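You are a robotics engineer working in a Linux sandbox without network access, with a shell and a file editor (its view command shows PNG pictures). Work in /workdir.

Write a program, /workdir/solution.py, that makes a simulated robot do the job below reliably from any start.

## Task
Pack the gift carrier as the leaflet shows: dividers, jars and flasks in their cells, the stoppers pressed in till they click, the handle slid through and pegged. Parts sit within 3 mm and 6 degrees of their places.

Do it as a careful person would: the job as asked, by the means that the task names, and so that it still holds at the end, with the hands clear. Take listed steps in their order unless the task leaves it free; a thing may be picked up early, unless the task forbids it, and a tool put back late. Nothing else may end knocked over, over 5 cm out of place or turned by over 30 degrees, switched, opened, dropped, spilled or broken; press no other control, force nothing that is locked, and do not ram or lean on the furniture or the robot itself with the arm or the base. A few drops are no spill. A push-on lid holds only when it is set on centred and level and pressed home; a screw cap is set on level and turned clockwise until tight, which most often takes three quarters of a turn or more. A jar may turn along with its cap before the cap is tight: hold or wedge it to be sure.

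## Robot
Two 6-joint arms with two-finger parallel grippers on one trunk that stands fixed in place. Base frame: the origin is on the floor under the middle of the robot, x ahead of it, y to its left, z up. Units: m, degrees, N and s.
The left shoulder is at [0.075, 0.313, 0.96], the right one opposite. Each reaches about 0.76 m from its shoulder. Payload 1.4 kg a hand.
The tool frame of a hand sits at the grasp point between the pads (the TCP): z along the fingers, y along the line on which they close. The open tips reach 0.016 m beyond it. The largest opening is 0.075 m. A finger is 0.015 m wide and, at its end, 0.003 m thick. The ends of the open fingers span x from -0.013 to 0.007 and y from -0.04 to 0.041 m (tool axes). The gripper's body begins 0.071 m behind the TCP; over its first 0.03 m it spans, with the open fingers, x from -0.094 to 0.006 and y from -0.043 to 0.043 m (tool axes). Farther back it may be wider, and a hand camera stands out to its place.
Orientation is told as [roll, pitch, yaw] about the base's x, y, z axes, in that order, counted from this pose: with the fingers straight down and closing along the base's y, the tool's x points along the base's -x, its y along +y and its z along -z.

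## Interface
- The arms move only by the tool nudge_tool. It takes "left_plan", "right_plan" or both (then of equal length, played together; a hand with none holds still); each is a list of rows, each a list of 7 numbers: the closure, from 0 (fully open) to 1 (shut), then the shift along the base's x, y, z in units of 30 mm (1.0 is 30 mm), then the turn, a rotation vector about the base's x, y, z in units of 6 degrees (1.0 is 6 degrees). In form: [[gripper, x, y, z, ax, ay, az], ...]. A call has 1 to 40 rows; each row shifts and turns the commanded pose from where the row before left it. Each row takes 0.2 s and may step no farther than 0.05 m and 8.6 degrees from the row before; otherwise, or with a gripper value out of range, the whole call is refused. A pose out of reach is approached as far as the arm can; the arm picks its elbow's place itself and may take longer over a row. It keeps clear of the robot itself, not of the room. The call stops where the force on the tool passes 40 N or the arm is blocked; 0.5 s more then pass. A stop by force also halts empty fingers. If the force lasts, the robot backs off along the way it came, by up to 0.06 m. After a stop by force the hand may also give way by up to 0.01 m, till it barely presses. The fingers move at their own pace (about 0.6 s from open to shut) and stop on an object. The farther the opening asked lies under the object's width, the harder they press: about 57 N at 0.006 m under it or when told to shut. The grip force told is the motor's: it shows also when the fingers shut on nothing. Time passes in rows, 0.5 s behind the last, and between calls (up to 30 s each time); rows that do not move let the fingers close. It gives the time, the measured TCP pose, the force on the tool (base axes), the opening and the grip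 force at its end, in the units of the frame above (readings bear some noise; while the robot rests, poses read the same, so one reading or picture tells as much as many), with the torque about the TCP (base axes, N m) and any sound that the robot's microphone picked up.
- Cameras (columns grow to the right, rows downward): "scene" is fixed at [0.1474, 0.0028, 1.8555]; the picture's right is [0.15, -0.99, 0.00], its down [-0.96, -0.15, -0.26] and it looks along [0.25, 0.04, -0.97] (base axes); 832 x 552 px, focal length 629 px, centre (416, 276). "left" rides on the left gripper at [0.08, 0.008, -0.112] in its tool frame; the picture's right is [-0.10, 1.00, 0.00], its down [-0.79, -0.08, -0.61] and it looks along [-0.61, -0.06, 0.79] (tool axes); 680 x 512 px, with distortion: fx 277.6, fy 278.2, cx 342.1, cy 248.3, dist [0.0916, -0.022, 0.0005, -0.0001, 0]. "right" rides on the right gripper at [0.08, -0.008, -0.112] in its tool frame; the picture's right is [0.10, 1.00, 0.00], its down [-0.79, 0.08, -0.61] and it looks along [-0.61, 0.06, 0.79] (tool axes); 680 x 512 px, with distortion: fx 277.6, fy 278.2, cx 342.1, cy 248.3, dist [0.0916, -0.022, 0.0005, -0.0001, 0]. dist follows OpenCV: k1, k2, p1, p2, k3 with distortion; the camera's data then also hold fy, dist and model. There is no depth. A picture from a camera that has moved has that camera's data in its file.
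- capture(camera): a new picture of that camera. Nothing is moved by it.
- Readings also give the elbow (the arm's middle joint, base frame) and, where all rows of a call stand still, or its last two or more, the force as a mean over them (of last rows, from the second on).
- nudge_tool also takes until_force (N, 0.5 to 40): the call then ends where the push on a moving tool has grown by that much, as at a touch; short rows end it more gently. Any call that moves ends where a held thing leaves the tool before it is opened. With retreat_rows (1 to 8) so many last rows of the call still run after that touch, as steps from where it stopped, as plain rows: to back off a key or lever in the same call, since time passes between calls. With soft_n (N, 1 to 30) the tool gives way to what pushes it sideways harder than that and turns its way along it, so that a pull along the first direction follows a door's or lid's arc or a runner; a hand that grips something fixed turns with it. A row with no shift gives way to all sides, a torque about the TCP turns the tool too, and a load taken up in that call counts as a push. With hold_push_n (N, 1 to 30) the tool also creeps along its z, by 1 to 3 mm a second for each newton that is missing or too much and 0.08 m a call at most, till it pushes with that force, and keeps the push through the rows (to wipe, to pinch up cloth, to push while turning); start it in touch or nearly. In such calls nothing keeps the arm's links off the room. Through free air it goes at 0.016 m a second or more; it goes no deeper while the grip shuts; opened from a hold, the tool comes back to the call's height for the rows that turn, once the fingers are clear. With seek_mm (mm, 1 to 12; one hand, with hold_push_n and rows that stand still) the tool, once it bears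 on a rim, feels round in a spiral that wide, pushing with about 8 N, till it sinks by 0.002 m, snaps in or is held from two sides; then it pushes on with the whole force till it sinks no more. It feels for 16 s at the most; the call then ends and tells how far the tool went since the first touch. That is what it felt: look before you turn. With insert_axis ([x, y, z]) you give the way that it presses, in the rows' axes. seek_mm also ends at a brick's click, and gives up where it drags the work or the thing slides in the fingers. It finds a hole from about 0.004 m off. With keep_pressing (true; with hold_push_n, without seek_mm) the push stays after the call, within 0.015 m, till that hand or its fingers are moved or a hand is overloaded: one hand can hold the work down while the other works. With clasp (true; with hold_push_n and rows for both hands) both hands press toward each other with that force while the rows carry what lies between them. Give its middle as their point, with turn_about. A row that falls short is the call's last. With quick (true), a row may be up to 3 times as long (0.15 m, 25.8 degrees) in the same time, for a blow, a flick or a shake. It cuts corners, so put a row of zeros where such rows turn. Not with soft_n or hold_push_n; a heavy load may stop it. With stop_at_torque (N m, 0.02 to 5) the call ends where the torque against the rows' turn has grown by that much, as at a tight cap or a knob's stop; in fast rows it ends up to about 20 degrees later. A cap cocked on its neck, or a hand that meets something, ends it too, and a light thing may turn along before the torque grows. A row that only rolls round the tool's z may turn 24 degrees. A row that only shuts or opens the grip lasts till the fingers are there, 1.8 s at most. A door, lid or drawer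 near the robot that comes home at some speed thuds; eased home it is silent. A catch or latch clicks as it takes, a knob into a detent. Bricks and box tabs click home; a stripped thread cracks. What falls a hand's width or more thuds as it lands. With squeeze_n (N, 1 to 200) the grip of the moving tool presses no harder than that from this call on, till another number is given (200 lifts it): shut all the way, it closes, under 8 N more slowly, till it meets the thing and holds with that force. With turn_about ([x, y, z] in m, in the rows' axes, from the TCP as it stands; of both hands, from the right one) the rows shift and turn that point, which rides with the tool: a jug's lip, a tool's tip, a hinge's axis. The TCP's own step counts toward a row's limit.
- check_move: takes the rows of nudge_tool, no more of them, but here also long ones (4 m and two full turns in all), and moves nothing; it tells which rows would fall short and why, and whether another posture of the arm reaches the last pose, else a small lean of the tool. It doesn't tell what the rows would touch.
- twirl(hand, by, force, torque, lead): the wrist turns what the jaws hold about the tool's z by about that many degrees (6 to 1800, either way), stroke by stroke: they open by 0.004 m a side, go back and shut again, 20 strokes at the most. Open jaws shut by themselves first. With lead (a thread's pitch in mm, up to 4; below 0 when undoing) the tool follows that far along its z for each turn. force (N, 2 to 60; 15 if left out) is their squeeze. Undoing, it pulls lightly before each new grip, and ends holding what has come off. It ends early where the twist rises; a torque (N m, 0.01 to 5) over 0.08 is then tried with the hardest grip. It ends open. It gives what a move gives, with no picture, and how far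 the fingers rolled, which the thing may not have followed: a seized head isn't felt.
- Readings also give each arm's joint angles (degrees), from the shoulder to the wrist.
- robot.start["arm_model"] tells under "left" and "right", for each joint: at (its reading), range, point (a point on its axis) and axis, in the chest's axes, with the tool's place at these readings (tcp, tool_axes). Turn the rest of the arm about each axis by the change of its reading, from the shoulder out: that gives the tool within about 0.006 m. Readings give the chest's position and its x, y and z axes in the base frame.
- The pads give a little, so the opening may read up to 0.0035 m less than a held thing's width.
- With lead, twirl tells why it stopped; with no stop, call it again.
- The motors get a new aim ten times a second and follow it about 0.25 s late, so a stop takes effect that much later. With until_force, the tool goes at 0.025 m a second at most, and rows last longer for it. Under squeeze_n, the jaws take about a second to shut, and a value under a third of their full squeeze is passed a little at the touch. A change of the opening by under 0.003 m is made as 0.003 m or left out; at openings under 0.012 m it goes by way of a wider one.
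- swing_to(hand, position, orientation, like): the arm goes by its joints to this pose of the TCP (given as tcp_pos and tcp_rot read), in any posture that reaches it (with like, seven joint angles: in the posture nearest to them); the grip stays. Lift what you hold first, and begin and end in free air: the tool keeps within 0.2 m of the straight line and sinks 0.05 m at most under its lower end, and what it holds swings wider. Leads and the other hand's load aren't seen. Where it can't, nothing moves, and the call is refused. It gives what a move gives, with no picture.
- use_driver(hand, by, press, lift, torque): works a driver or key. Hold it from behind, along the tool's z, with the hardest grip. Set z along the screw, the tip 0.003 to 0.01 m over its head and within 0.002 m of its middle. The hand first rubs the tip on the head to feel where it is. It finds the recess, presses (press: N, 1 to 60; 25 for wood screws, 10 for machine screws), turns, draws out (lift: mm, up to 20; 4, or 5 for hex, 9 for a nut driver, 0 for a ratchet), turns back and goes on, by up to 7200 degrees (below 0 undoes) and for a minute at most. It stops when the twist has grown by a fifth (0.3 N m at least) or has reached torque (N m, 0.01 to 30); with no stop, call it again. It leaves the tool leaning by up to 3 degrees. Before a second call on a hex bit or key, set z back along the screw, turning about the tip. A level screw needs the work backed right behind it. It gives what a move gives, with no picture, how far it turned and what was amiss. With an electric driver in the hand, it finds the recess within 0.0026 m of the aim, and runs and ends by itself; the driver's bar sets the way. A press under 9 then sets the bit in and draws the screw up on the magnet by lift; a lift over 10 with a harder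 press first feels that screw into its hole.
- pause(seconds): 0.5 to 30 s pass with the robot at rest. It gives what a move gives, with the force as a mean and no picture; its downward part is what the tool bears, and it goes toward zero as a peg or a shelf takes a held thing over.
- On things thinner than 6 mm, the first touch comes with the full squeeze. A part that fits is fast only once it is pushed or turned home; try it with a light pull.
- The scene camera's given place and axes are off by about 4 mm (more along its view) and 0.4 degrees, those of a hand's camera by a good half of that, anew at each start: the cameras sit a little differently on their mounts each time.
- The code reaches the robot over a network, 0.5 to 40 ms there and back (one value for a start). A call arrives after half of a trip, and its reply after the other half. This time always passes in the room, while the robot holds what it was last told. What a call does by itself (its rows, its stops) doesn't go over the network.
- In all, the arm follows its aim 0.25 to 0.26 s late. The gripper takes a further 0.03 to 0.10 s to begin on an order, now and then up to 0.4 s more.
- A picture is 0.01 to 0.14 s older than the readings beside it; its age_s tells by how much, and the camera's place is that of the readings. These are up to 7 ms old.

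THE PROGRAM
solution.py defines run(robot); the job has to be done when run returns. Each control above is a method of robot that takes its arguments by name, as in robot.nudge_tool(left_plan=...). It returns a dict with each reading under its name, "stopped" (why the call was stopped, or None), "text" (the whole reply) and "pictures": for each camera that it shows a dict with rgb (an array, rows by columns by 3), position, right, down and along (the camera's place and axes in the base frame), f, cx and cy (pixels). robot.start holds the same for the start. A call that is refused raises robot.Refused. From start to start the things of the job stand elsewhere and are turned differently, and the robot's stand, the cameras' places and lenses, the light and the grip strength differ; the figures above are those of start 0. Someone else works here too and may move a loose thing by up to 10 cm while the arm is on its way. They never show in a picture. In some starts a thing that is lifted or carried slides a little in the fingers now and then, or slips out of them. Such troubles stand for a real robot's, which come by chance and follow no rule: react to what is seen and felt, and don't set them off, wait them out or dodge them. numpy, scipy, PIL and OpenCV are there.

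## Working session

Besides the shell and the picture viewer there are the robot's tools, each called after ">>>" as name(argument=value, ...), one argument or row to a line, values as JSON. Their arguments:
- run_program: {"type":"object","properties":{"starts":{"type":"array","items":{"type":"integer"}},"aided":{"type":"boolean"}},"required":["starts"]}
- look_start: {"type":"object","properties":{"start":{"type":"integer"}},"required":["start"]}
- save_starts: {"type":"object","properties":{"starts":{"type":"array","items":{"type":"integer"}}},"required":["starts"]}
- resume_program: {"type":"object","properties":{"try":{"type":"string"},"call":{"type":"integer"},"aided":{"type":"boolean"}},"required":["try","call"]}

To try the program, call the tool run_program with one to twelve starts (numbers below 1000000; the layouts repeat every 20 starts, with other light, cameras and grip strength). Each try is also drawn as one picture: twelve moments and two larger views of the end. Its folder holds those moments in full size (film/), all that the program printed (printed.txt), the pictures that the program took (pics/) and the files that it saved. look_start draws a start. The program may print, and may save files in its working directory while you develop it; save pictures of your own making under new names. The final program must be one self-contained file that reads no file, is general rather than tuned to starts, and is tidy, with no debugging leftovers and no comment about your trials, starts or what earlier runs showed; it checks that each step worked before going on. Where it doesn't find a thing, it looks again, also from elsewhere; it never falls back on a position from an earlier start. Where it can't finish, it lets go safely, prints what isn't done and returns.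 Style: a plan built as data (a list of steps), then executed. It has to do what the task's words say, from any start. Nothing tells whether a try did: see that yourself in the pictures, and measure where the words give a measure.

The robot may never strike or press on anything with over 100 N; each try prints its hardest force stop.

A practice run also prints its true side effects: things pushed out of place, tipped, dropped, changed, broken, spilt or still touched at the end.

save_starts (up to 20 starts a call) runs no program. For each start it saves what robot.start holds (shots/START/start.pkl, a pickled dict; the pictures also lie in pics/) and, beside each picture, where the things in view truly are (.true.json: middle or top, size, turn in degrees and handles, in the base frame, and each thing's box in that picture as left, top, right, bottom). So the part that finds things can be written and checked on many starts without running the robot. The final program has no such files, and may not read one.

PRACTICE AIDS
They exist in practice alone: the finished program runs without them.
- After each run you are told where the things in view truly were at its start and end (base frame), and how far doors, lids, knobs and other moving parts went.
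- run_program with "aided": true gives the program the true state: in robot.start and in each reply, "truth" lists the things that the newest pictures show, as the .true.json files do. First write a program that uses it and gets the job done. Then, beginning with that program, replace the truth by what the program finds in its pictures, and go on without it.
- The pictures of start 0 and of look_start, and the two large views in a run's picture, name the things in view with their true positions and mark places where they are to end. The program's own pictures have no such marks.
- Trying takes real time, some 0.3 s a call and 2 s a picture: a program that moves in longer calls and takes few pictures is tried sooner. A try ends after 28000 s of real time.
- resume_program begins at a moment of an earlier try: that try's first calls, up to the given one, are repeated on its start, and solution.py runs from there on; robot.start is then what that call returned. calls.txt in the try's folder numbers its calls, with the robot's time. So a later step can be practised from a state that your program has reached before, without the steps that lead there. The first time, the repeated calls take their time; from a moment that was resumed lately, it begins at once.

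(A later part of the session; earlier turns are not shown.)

View /workdir/v/x.jpg

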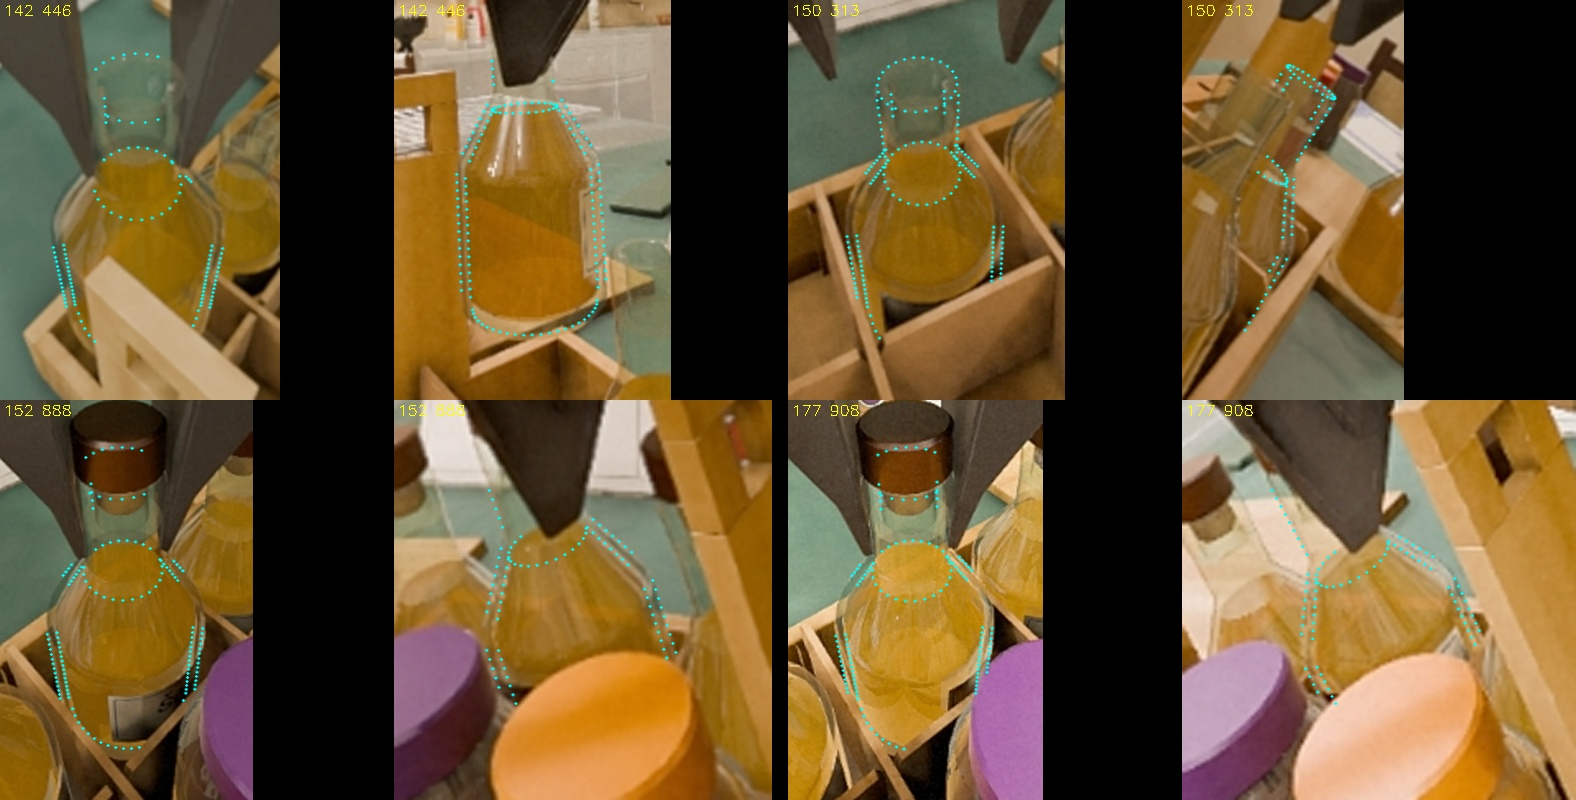

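```bash
cd /workdir && wc -l src/* && cat src/m_skill.py
```

```text
   109 src/a_base.py
   118 src/b_chain.py
    54 src/c_view.py
   165 src/d_shape.py
   262 src/e_parts.py
    99 src/f_fit.py
   163 src/g_calib.py
   254 src/h_arm.py
   101 src/i_rig.py
   261 src/j_find.py
   237 src/k_plan.py
   105 src/l_sight.py
   341 src/m_skill.py
   264 src/n_job.py
  2533 total
# ---------------------------------------------------------------- handling things

LEAD_IN = 24 * MM


def strides(start, end, longest):
    """Distances from start down to end, in strides that grow shorter towards the end."""
    marks, stride = [end], 4 * MM
    while marks[-1] + 1.3 * stride < start:
        marks.append(marks[-1] + stride)
        stride = min(stride + (len(marks) > 3) * 3 * MM, longest)
    return marks[::-1]


def pick(rig, arm, thing, grip, hold):
    """Looks at a thing from close by and takes hold of it; a card's edges are felt for on the ground and held lightly.

    A hand that takes a card askew swerves once it straddles the card's top, so that the card's foot stays where it is.
    """
    kind, width = thing.kind, thing.kind.widths[grip]
    edgewise = kind.tint is CARD and width > 10 * MM
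    on_thing = inverse(thing.T) @ hold.T @ kind.grips[grip]
    before, near = thing.T, backed(thing.T @ on_thing, BACK_OFF)
    views = look_aside(rig, arm, thing, near)
    arm.travel(arm.chain.solve(near), min(width + 2 * hold.play, OPEN))
    locate(rig, thing, views + [rig.look(arm.side)], lift=3 if rig.holder else 0.7)
    if norm(step_to(before @ on_thing, thing.T @ on_thing) / np.repeat([20 * MM, 15 * DEG], 3)) > 1:
        raise NoWay(f"the {kind.name} lies otherwise than it did")
    tool, swerve = thing.T @ on_thing, np.zeros(3)
    if kind.tint is CARD and angle_between(hold.T[:3, 2], before[:3, 2]) > 0.1 * DEG:
        tool = thing.T @ leaning(before[2, 1] - thing.T[2, 1]) @ on_thing
        swerve = (thing.T - tool @ inverse(kind.grips[grip]))[:3, 3]
    way = [backed(moved(tool, swerve * np.clip(1 - distance / 14, 0, 1)), distance * MM) for distance in (43, 33, 24, 16, 9, 4, 0, -3)]
    arm.refuge = arm.T
    arm.creep(way[:6])
    try:
        arm.creep(way[6:7 + edgewise])
    except Blocked:
        arm.relax()
    arm.squeeze = LIGHT_SQUEEZE if edgewise else FULL_SQUEEZE
    arm.open_to(0)
    if not arm.grasps(width):
        arm.open_to(min(width + 2 * hold.play, OPEN))
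        raise Lost(f"the fingers missed the {kind.name}")
    thing.T = way[6] @ inverse(kind.grips[grip])
    arm.held, arm.failures = thing, 0
    arm.grip = arm.seat = inverse(kind.grips[grip])
    thing.step = thing.host = None


def take(rig, thing, way_out, goal):
    """Takes hold of a thing for the first leg of its way to a goal; gives the arm and where that leg ends."""
    arm, grip, hold, stand = first_leg(rig, thing, way_out, goal)
    alike = norm(step_to(thing.kind.grips, thing.kind.grips[grip]) / np.repeat([20 * MM, 30 * DEG], 3))
    rig.park(rig.other(arm))
    try:
        pick(rig, arm, thing, grip, hold)
    except Trouble:
        thing.handicap[list(SIDES).index(arm.side)] += 2 * np.exp(-alike ** 2)
        raise
    return arm, stand


def let_go(arm, play):
    arm.held, arm.refuge, arm.squeeze = None, None, FULL_SQUEEZE
    arm.open_to(min(arm.opening + 2 * play + 1 * MM, OPEN))
    arm.line(backed(arm.goal, BACK_OFF), rest=2)


def best_hold(rig, arm, stand):
    for daring in (0, 3 * MM):
        hold = holds(rig, arm, arm.held, stand, inverse(arm.grip)[None], np.array([arm.opening]), daring)[0]
        if np.isfinite(hold.cost):
            break
    return hold


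def hover(rig, arm, stand):
    hold = best_hold(rig, arm, stand)
    if not np.isfinite(hold.cost):
        raise NoWay(f"the {arm.held.kind.name} cannot be set down as it lies in the hand")
    tool = stand.lift(hold.T, arm.side) @ hold.T @ inverse(arm.grip)
    if stand.has_on_its_way(arm.held):
        expect(arm.line(tool, rest=2), f"raising the {arm.held.kind.name}")
    else:
        arm.travel(arm.chain.solve(tool))
    arm.refuge = arm.T
    return hold


def put_down(rig, arm, stand):
    thing = arm.held
    hold = hover(rig, arm, stand)
    with contextlib.suppress(Lost):
        gauge(rig, arm, [rig.look(arm.side)])
    tool, middle = hold.T @ inverse(arm.grip), carry(arm.grip, thing.kind.middle[None])[0]
    try:
        arm.creep([moved(tool, height * MM * EZ) for height in (24, 15, 8, 3)], middle)
        arm.creep([moved(tool, -1 * MM * EZ)], middle, 1 * MM, 0)
    except Blocked:
        arm.relax()
        if (arm.T - tool)[2, 3] > 8 * MM * (1 + arm.failures):
            rig.table.bad_spots.append(thing.middle)
            raise
    let_go(arm, hold.play)
    rig.table.put(thing, hold.T)
    views = [rig.look(arm.side), *look_aside(rig, arm, thing, arm.T)]
    locate(rig, thing, views)
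    read_label(rig, thing, views)


def set_aside(rig, arm):
    """Puts the held thing down wherever that is easiest."""
    rig.park(rig.other(arm))
    stands = [(toll + best_hold(rig, arm, stand).cost, stand) for stand, toll in stopovers(rig, arm.held)]
    if not stands:
        raise NoWay(f"there is no room for the {arm.held.kind.name}")
    put_down(rig, arm, min(stands, key=lambda each: each[0])[1])


def fetch(rig, thing, way_out, goal):
    """Takes a thing in a grip in which it can be brought to its goal, putting it down on the way if need be."""
    for _ in range(4):
        arm, stand = take(rig, thing, way_out, goal)
        arm.refuge = moved(arm.goal, way_out)
        expect(arm.relax() or arm.line(arm.refuge), f"lifting the {thing.kind.name}")
        if stand is goal:
            return arm
        put_down(rig, arm, stand)
    raise NoWay(f"no good grip on the {thing.kind.name}")


def hand_over(rig, giver, goal):
    """Passes a card on to the other hand, for the one that holds it cannot bring it to its goal."""
    thing, taker = giver.held, rig.other(giver)
    q, grip, twin = meeting(rig, giver, goal)
    giver.travel(q)
    pick(rig, taker, thing, grip, Hold(thing.T @ twin, 9 * MM, 0))
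    let_go(giver, 9 * MM)
    rig.park(giver)
    return taker


def watch(rig, arm, focus, ahead):
    """Has the other hand's camera look at some points, from beyond the poses `ahead` of the busy arm."""
    watcher = rig.other(arm)
    busy = sum((arm.solids(q) for q in arm.chain.solve(ahead) if np.isfinite(q).all()), arm.solids(arm.q))
    busy = sum((arm.held.kind.shape.solids.at(tool @ arm.grip) for tool in ahead[:-1]), busy)
    screens = rig.table.screens(arm.held) + arm.solids(arm.chain.solve(ahead[0]))
    watcher.travel(vantage(rig, watcher, focus, ahead[0][:3, 1], rig.surroundings() + busy, screens), OPEN)


class Insertion:
    """Brings a held thing from the far end of a stand's way to its seat; distances are counted back from there."""

    def __init__(self, rig, arm, step, stand):
        self.rig, self.arm, self.step, self.thing = rig, arm, step, arm.held
        self.hold, self.swing, self.grip = hover(rig, arm, stand), stand.swing, arm.grip
        kind, R = step.kind, stand.T[:3, :3].T @ self.hold.T[:3, :3]
        self.twin, self.out = pose(R, kind.middle - R @ kind.middle), rig.table.carrier.T[:3, :3] @ unit(step.way)
        self.short, self.at = (self.hold.T @ inverse(self.twin) - stand.T)[:3, 3] @ self.out, norm(stand.way)
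        self.bias = np.zeros(3)
        depth = kind.skin @ self.hold.T[:3, :3].T @ self.out
        self.front, self.tip = kind.skin[depth < depth.min() + 25 * MM], kind.skin[depth < depth.min() + 1 * MM].mean(axis=0)

    def place(self, distance):
        return moved(self.step.place(self.rig.table) @ self.twin, self.out * distance + self.bias - self.thing.drift)

    def tool(self, distance):
        return self.place(distance) @ inverse(self.arm.grip)

    @property
    def point(self):
        """The thing's tip in the tool's frame."""
        return carry(self.arm.grip, self.tip[None])[0]

    def offset(self):
        """How far the thing's tip is from its seat along the way, and how far it is off the way."""
        miss = (carry(self.thing.T, self.tip[None]) - carry(self.place(0), self.tip[None]))[0]
        return miss @ self.out, norm(np.cross(miss, self.out))

    def advance(self, end, give=0.0):
        """Steers by the thing's tip; a bar is steered by where it passes the first window, and turned about that."""
        for distance in strides(self.at, end, 14 * MM):
            inside = self.step.narrows[0] - distance
            if self.thing.shape is HANDLE and inside > 0:
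                self.arm.creep([self.tool(distance)], self.point + inside * self.out @ self.tool(0)[:3, :3], 0.5 * MM, 0.5)
            else:
                self.arm.creep([self.tool(distance)], self.point, give, 0 if give else 0.3)
        self.at = end

    def watch(self):
        ahead = np.array([self.tool(self.at), self.tool((self.at + self.short) / 2), self.tool(self.short),
                          backed(self.tool(self.short), BACK_OFF)])
        with contextlib.suppress(NoWay):
            watch(self.rig, self.arm, carry(self.place(self.at - 10 * MM), self.front), ahead)

    def look(self, shift=0.7):
        """Views from both hands, in which the carrier and the host are measured. A bar is also seen from above."""
        rig, arm = self.rig, self.arm
        views = [rig.look(name) for name in [arm.side, rig.other(arm).side] + ["scene"] * (self.thing.shape is HANDLE)]
        anchor(rig, views)
        if self.step.on:
            locate(rig, self.step.host(rig.table), views, shift, 0.3, 0.2)
        return views

    def check(self):
        arm, views = self.arm, self.look()
        gauge(self.rig, arm, views)
        arm.seat, arm.grip = np.array([arm.seat, arm.grip]) @ read_label(self.rig, self.thing, views)
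        if norm(step_to(self.grip, arm.grip)[3:]) > 9 * DEG:
            raise NoWay(f"the {self.step.kind.name} lies otherwise in the hand than planned")

    def swing_in(self):
        hinge = pose(p=self.place(self.at)[:3, 3])
        turns = [hinge @ pose(turn(EZ * angle * DEG * SIDES[self.arm.side])) @ inverse(hinge) for angle in (23, 16, 11, 7, 3, 0)]
        self.arm.creep([each @ self.tool(self.at) for each in turns], self.point)
        self.check()

    def pass_through(self, narrow):
        """Stops just before a narrow place, and goes on if the tip is in line with it.

        Else it draws back and tries anew, in the end also a little to each side.
        """
        bar, across = self.thing.shape is HANDLE, self.rig.table.carrier.T[:3, 1]
        for a, b in ((0, 0), (0, 0), (1, 0), (-1, 0), (0, 1), (0, -1)):
            self.bias = 2 * MM * (a * np.cross(self.out, across) + b * across)
            try:
                self.advance(max(narrow + 3 * MM, -0.7 * MM))
                if bar:
                    self.check()
                if self.offset()[1] < self.step.within:
                    self.advance(max(narrow - 7 * MM, self.short - 1 * MM), 1 * MM)
                    if self.offset()[0] < max(narrow - 3 * MM, self.short + 5 * MM):
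                        return
                    self.arm.relax()
            except Blocked:
                self.arm.relax()
            self.at = narrow + LEAD_IN
            expect(self.arm.line(self.tool(self.at), rest=2), f"drawing back the {self.step.kind.name}")
            if not bar:
                self.check()
        raise Blocked(f"the {self.step.kind.name} does not go in")

    def lower(self):
        """Sets the thing down; a vessel is raised and set down anew till it lands in the middle of its cell."""
        for left in range(6, 0, -1):
            along, aside = self.offset()
            if abs(along - self.short) > 1.3 * MM:
                self.advance(self.short - 0.7 * MM, 1 * MM)
            elif self.thing.kind.filled and aside > 0.9 * MM and left > 1:
                self.arm.line(self.tool(9 * MM), rest=0)
                self.arm.creep([self.tool(height * MM) for height in (5.5, 2.5, -0.5)], self.point)

    def slot(self):
        """Pushes a card home. If it wedges itself, it is let go for a moment to straighten, for it would lift the carrier."""
        arm = self.arm
        for _ in range(3):
            with contextlib.suppress(Blocked):
                return self.lower()
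            arm.relax()
            arm.open_to(8 * MM)
            arm.open_to(0)
            if not arm.grasps(3 * MM):
                return None
            self.check()
            self.at = max(self.offset()[0], self.short)
        raise Blocked(f"the {self.step.kind.name} does not go home")

    def draw_along(self):
        """Lowers a peg, which takes the handle along to its middle, for that slides at the lightest touch."""
        table, axis = self.rig.table, self.rig.table.carrier.T[:3, 0]
        handle = self.step.host(table)
        table.put(handle, moved(handle.T, -axis * (axis @ (handle.middle - table.carrier.middle))))
        self.advance(self.short - 0.7 * MM, 0.2 * MM)

    def lodge(self):
        self.advance(1.5 * MM, 1 * MM)

    def release(self):
        self.rig.surveyed = False
        let_go(self.arm, self.hold.play)
        self.rig.table.put(self.thing, self.place(0))

    def press(self):
        """Pushes with the shut fingertips on the thing's top, so that what it sits in can rock but is not dragged."""
        rig, arm, tool = self.rig, self.arm, self.tool(0)
        edge = np.array([0.5 - np.clip(60 * tool[2, 0], -5.5, 5.5), 0, 15.5]) * MM
        point = carry(arm.grip @ inverse(arm.seat), edge[None])[0]
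        home = moved(tool, (carry(self.place(0), 2 * self.thing.kind.middle[None]) - carry(tool, point[None]))[0])
        arm.refuge = arm.T
        arm.open_to(0)
        arm.line(moved(home, 27 * MM * self.out))
        with contextlib.suppress(Blocked):
            arm.creep([moved(home, height * MM * self.out) for height in (20, 14, 9, 5)], point)
        arm.press(moved(home, 1 * MM * self.out), point, -self.out)
        self.thing.clicked = rig.snapped
        arm.line(moved(home, 20 * MM * self.out), arm.refuge, rest=2)

    def inspect(self):
        """Looks where the thing has ended up. Till then any trouble calls for a survey, lest the thing be lost track of."""
        rig, thing = self.rig, self.thing
        if thing.clicked:
            self.step.claim(rig.table, thing)
        views = self.look(1.5)
        if not thing.clicked:
            locate(rig, thing, views, 1.5, 3, 1)
            read_label(rig, thing, views)
            self.step.claim(rig.table, thing)
        rig.surveyed = True

    def centre(self):
        self.advance(0.5 * MM, 1 * MM)
        self.arm.send([], rest=3)
        self.check()
        for _ in range(6):
            if abs(self.offset()[0]) > 0.7 * MM:
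                self.arm.lead = self.arm.lead - np.r_[0.7 * self.offset()[0] * self.out, 0, 0, 0]
                self.arm.line(self.tool(0), rest=2)

    def perform(self):
        rig, step = self.rig, self.step
        rig.snapped = False
        self.watch()
        self.check()
        if self.swing:
            self.swing_in()
        for narrow in [narrow for narrow in step.narrows if narrow + LEAD_IN < self.at + 1 * MM]:
            if self.at > narrow + LEAD_IN + 1 * MM:
                self.advance(narrow + LEAD_IN, 1 * MM)
                if step.kind.shape is HANDLE:
                    self.watch()
                self.check()
            self.pass_through(narrow)
            self.bias = np.zeros(3)
        for action in step.ending:
            action(self)
        self.inspect()
        rig.park(rig.other(self.arm))
```

```bash
cd /workdir && cat src/n_job.py
```

```text
# ---------------------------------------------------------------- the steps of the job

class Survey:
    """Looks over the table, and finds anew whatever is not where it was."""

    name, attempts = "finding the parts", 14

    def done(self, rig):
        return rig.surveyed and rig.table.carrier

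    def ready(self, rig):
        return True

    def perform(self, rig):
        views = rig.tour()
        if rig.table is None:
            rig.calibrate(views)
        else:
            rig.table.follow_boards(views)
        table = rig.table
        kinds = [KINDS["carrier"]] if rig.holder else KINDS.values()
        for thing in [thing for thing in table.things if thing.kind in kinds and not thing.step]:
            if not still_there(rig, thing, views):
                table.lose(thing)
        for kind in kinds:
            steps = [step for step in PACKING if step.kind is kind and step.host(table) and not step.part(table)]
            table.search(kind, views, [step.place(table) for step in steps if table.lost], 4 + 8 * min(rig.tried[self], 3))
            if kind.shape is CARRIER:
                table.chart()
            for step, thing in itertools.product(steps, table.of(kind)):
                if norm(thing.T[:3, 3] - step.place(table)[:3, 3]) < 12 * MM:
                    step.claim(table, thing)
        for thing in [thing for thing in table.things if thing.kind in kinds and not thing.step]:
            read_label(rig, thing, views, trust=0)
        rig.surveyed = rig.tried[self] > 2 or all(len(table.of(kind)) == CONTENTS.get(kind.name, 1) for kind in kinds)


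class DrawNear:
    """Slides the carrier to where both arms reach it well."""

    name, attempts = "drawing the carrier near", 3

    def done(self, rig):
        table = rig.table
        return table and table.carrier and norm(step_to(table.carrier.T, table.berth) / np.repeat([20 * MM, 6 * DEG], 3)) < 1

    def ready(self, rig):
        return rig.table and rig.table.carrier and not rig.holder

    def perform(self, rig):
        table, carrier = rig.table, rig.table.carrier
        carrier.T = carrier.twin_near(pose(turn(-90 * DEG * EZ)))
        berth = berth_for_carrier(rig, carrier)
        if berth is not None:
            arm, _ = take(rig, carrier, 1 * MM * EZ, Stand(berth, 1 * MM * EZ))
            try:
                expect(arm.line(berth @ inverse(carrier.twin_near(berth)) @ arm.goal, pace=8 * MM, rest=2), "sliding the carrier")
            finally:
                let_go(arm, 5 * MM)
                carrier.T = carrier.twin_near(berth)
                table.put(carrier, pose(turn(EZ * heading(carrier.T[:3, 0])), np.r_[carrier.T[:2, 3], TABLE]))
            locate(rig, carrier, [rig.look(arm.side), rig.look("scene")], 3, 0.1, 0.02)
        table.berth = carrier.T


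class Review:
    """Measures the packed vessels once more, for they can be nudged while their neighbours go in.

    Whatever is amiss by then gets another chance, before the handle bars the way.
    """

    name, attempts = "checking the vessels", 4

    def done(self, rig):
        return rig.reviewed

    def ready(self, rig):
        return rig.table and rig.table.carrier and not rig.holder

    def perform(self, rig):
        table, views = rig.table, []
        vessels = [thing for thing in table.things if thing.step and thing.kind.filled]
        tops = carry(table.carrier.T, np.array([(x, y, 110) for x in (-65, 0, 65) for y in (-32, 32)]) * MM)
        for side, arm in rig.arms.items():
            arm.travel(vantage(rig, arm, tops, unit([-0.5, 0.6 * SIDES[side], 1]), rig.obstacles(arm), table.screens(*vessels)), OPEN)
            views.append(rig.look(side))
            rig.park(arm)
        anchor(rig, views)
        for thing in vessels:
            locate(rig, thing, views, 1.5, 0.4, 0.3)
            read_label(rig, thing, views)
        rig.reviewed = True
        for step in PACKING:
            rig.tried[step] = min(rig.tried[step], step.attempts - 2)


SET_DOWN = Insertion.lower, Insertion.release
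SLOT = Insertion.slot, Insertion.release
PRESS_HOME = Insertion.lodge, Insertion.release, Insertion.press
CENTRE = Insertion.centre, Insertion.release
PIN = Insertion.draw_along, Insertion.lower, Insertion.release


class Pack:
    """Packs one part. Its `seat` and its `way` out are given in the carrier's frame, in millimetres.

    Before the `narrows`, which lie at these distances from the seat, it has to be `within` so much of its line.
    It sits `on` the part of an earlier step, or else in the carrier itself. `ending` is what brings it home.
    It is put in anew if it is then seen more than `near` from its seat, or later on a little more;
    a vessel that misses once more is aimed against its drift.
    """

    attempts = 9

    def __init__(self, name, seat, way, narrows, ending=SET_DOWN, within=1.5, near=1.6, yaw=0, on=None, short=(), swing=0):
        self.name, self.kind = f"the {name} at {seat[0]:g} mm from the carrier's middle", KINDS[name]
        self.seat, self.way = pose(turn(EZ * yaw * DEG), np.array(seat) * MM), np.array(way) * MM
        self.narrows, self.within, self.near = [each * MM for each in narrows], within * MM, near * MM
        self.ending, self.on, self.short, self.swing = ending, on, short, swing

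    def part(self, table):
        return next((thing for thing in table.things if thing.step is self), None)

    def host(self, table):
        return self.on.part(table) if self.on else table.carrier

    def place(self, table):
        """Where the part has to end."""
        if not self.on:
            return table.carrier.T @ self.seat
        return self.host(table).twin_near(self.on.place(table)) @ inverse(self.on.seat) @ self.seat

    def claim(self, table, thing):
        """Notes that a thing is in. A stopper that has clicked is one with its flask."""
        thing.step, thing.host = self, self.host(table)
        if thing.clicked:
            thing.T, thing.host.shape = self.place(table), STOPPERED_FLASK

    def miss(self, table):
        """How far the part is from its seat. It cannot lie below that, and the handle can only be off along its way."""
        miss = self.part(table).middle - carry(self.place(table), self.kind.middle[None])[0]
        miss[2] -= np.clip(miss[2], -3 * MM, 0)
        return abs(miss @ table.carrier.T[:3, 0]) if self.ending is CENTRE and norm(miss) < 5 * MM else norm(miss)

    def done(self, rig):
        thing = rig.table and self.part(rig.table)
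        if not thing or self.ending is PRESS_HOME or not self.host(rig.table):
            return thing and thing.clicked
        place = self.place(rig.table)
        askew = norm(step_to(thing.twin_near(place), place)[3:])
        return thing.settled and self.miss(rig.table) < self.near + max(0.3, 0.2 * thing.refits) * MM and askew < 5 * DEG

    def ready(self, rig):
        thing = rig.table and self.part(rig.table)
        return rig.table and self.host(rig.table) and not (thing and thing.refits > 3)

    def perform(self, rig):
        table, arm, R = rig.table, rig.holder, rig.table.carrier.T[:3, :3]
        thing, stand = self.part(table), Stand(self.place(table), R @ self.way, short=self.short, swing=self.swing)
        if arm and (thing or arm.held.kind is not self.kind):
            set_aside(rig, arm)
        elif arm and self.kind.tint is not CARD and (arm.failures % 4 == 3 or not np.isfinite(best_hold(rig, arm, stand).cost)):
            with contextlib.suppress(NoWay):
                set_aside(rig, arm)
        if thing:
            thing.refits += 1
            back = 0.5 * MM if self.ending is CENTRE else self.narrows[-1] + LEAD_IN
            stand = Stand(self.place(table), R @ unit(self.way) * back, short=self.short)
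            arm = fetch(rig, thing, stand.way, stand)
        else:
            arm = rig.holder or fetch(rig, self.next_part(table), 40 * MM * EZ, stand)
        if self.kind.tint is CARD and not np.isfinite(best_hold(rig, arm, stand).cost):
            arm = hand_over(rig, arm, stand)
        thing = arm.held
        rig.reviewed &= not self.kind.filled
        Insertion(rig, arm, self, stand).perform()
        thing.settled = self.miss(table) < self.near + 0.15 * MM * thing.refits
        if thing.refits and self.kind.filled and not thing.settled:
            thing.drift = np.clip(thing.drift + 0.5 * (thing.T - self.place(table))[:3, 3] * [1, 1, 0], -1.5 * MM, 1.5 * MM)

    def next_part(self, table):
        loose = [thing for thing in table.of(self.kind) if not thing.step]
        if not loose:
            raise Lost(f"no {self.kind.name} is in sight")
        return min(loose, key=lambda thing: thing.T[0, 3] + 0.1 * (thing.T[2, 2] < 0.9) + 0.1 * thing.handicap.max() + 0.3 * thing.shunned)


FLASKS = [Pack("flask", (x, 32.5, 5.5), (0, 0, 80), [56, -4]) for x in (65, 0, -65)]
BAR = Pack("handle", (0, 0, 141), (262, 0, 0), [238, 38], CENTRE, within=2.0, near=1.4)
PLAN = [
    Survey(),
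    DrawNear(),
    Pack("long divider", (0, 0, 5.5), (0, 0, 68), [44], SLOT, near=2.4, short=(15, 28), swing=32),
    *[Pack("short divider", (x, 0, 5.5), (0, 0, 80), [56, 44], SLOT, within=1.2, near=2.4, yaw=90, short=(12,)) for x in (-32.5, 32.5)],
    *FLASKS,
    *[Pack("stopper", (x, 32.5, 109.4), (0, 0, 35), [11], PRESS_HOME, within=1.0, on=flask) for x, flask in zip((65, 0, -65), FLASKS)],
    *[Pack(name, (x, -32.5, 5.5), (0, 0, 80), [56, -4]) for name, x in (("ajvar jar", -65), ("plum butter jar", 0), ("apricot jar", 65))],
    Review(),
    BAR,
    *[Pack("peg", (x, 0, 135), (0, 0, 48), [24], PIN, within=1.0, near=2.0, on=BAR, short=(7, 13)) for x in (-116, 116)]]
PACKING = [step for step in PLAN if isinstance(step, Pack)]


# ---------------------------------------------------------------- working through the plan

SETBACKS = Trouble, ValueError, LookupError  # The last two are raised by sums on pictures that show too little.


def recover(rig, trouble):
    """Gets both hands clear after something has gone wrong."""
    print(f"Trying again: {trouble}")
    new_dead_end = isinstance(trouble, NoWay) and str(trouble) != rig.last_trouble
    held_back = isinstance(trouble, Blocked) and bool(rig.holder)
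    rig.surveyed &= new_dead_end or held_back
    rig.last_trouble = str(trouble)
    for arm in sorted(rig.arms.values(), key=lambda arm: bool(arm.held or arm.refuge is not None)):
        with contextlib.suppress(*SETBACKS, rig.robot.Refused):
            if arm.held:
                arm.failures += 1
                arm.open_to(0)
                if "left the tool" in str(trouble) or arm.opening < 1 * MM:
                    rig.table.lose(arm.held)
                    arm.held, rig.surveyed = None, False
            if arm.refuge is not None:
                arm.relax()
                arm.line(arm.refuge)
            if arm.held and arm.held.kind is BAR.kind and norm((arm.held.T - BAR.place(rig.table))[:2, 3]) < 12 * MM:
                let_go(arm, 7 * MM)
                rig.surveyed = False
            if not arm.held:
                rig.park(arm)


def next_step(rig):
    return next((step for step in PLAN if rig.tried[step] < step.attempts and not step.done(rig) and step.ready(rig)), None)


def attempt(rig, step):
    rig.tried[step] += 1
    try:
        step.perform(rig)
    except (*SETBACKS, rig.robot.Refused) as trouble:
        recover(rig, trouble)


def withdraw(rig):
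    """Sets down what is still held and takes the hands clear."""
    for arm in sorted(rig.arms.values(), key=lambda arm: not arm.held):
        for _ in range(3):
            try:
                if arm.held:
                    set_aside(rig, arm)
                rig.park(arm)
            except (*SETBACKS, rig.robot.Refused) as trouble:
                recover(rig, trouble)


def run(robot):
    rig = Rig(robot)
    while step := next_step(rig):
        attempt(rig, step)
    withdraw(rig)
    undone = [step.name for step in PACKING if not step.done(rig)]
    print("Not done: " + "; ".join(undone) if undone else "The carrier is packed.")
```

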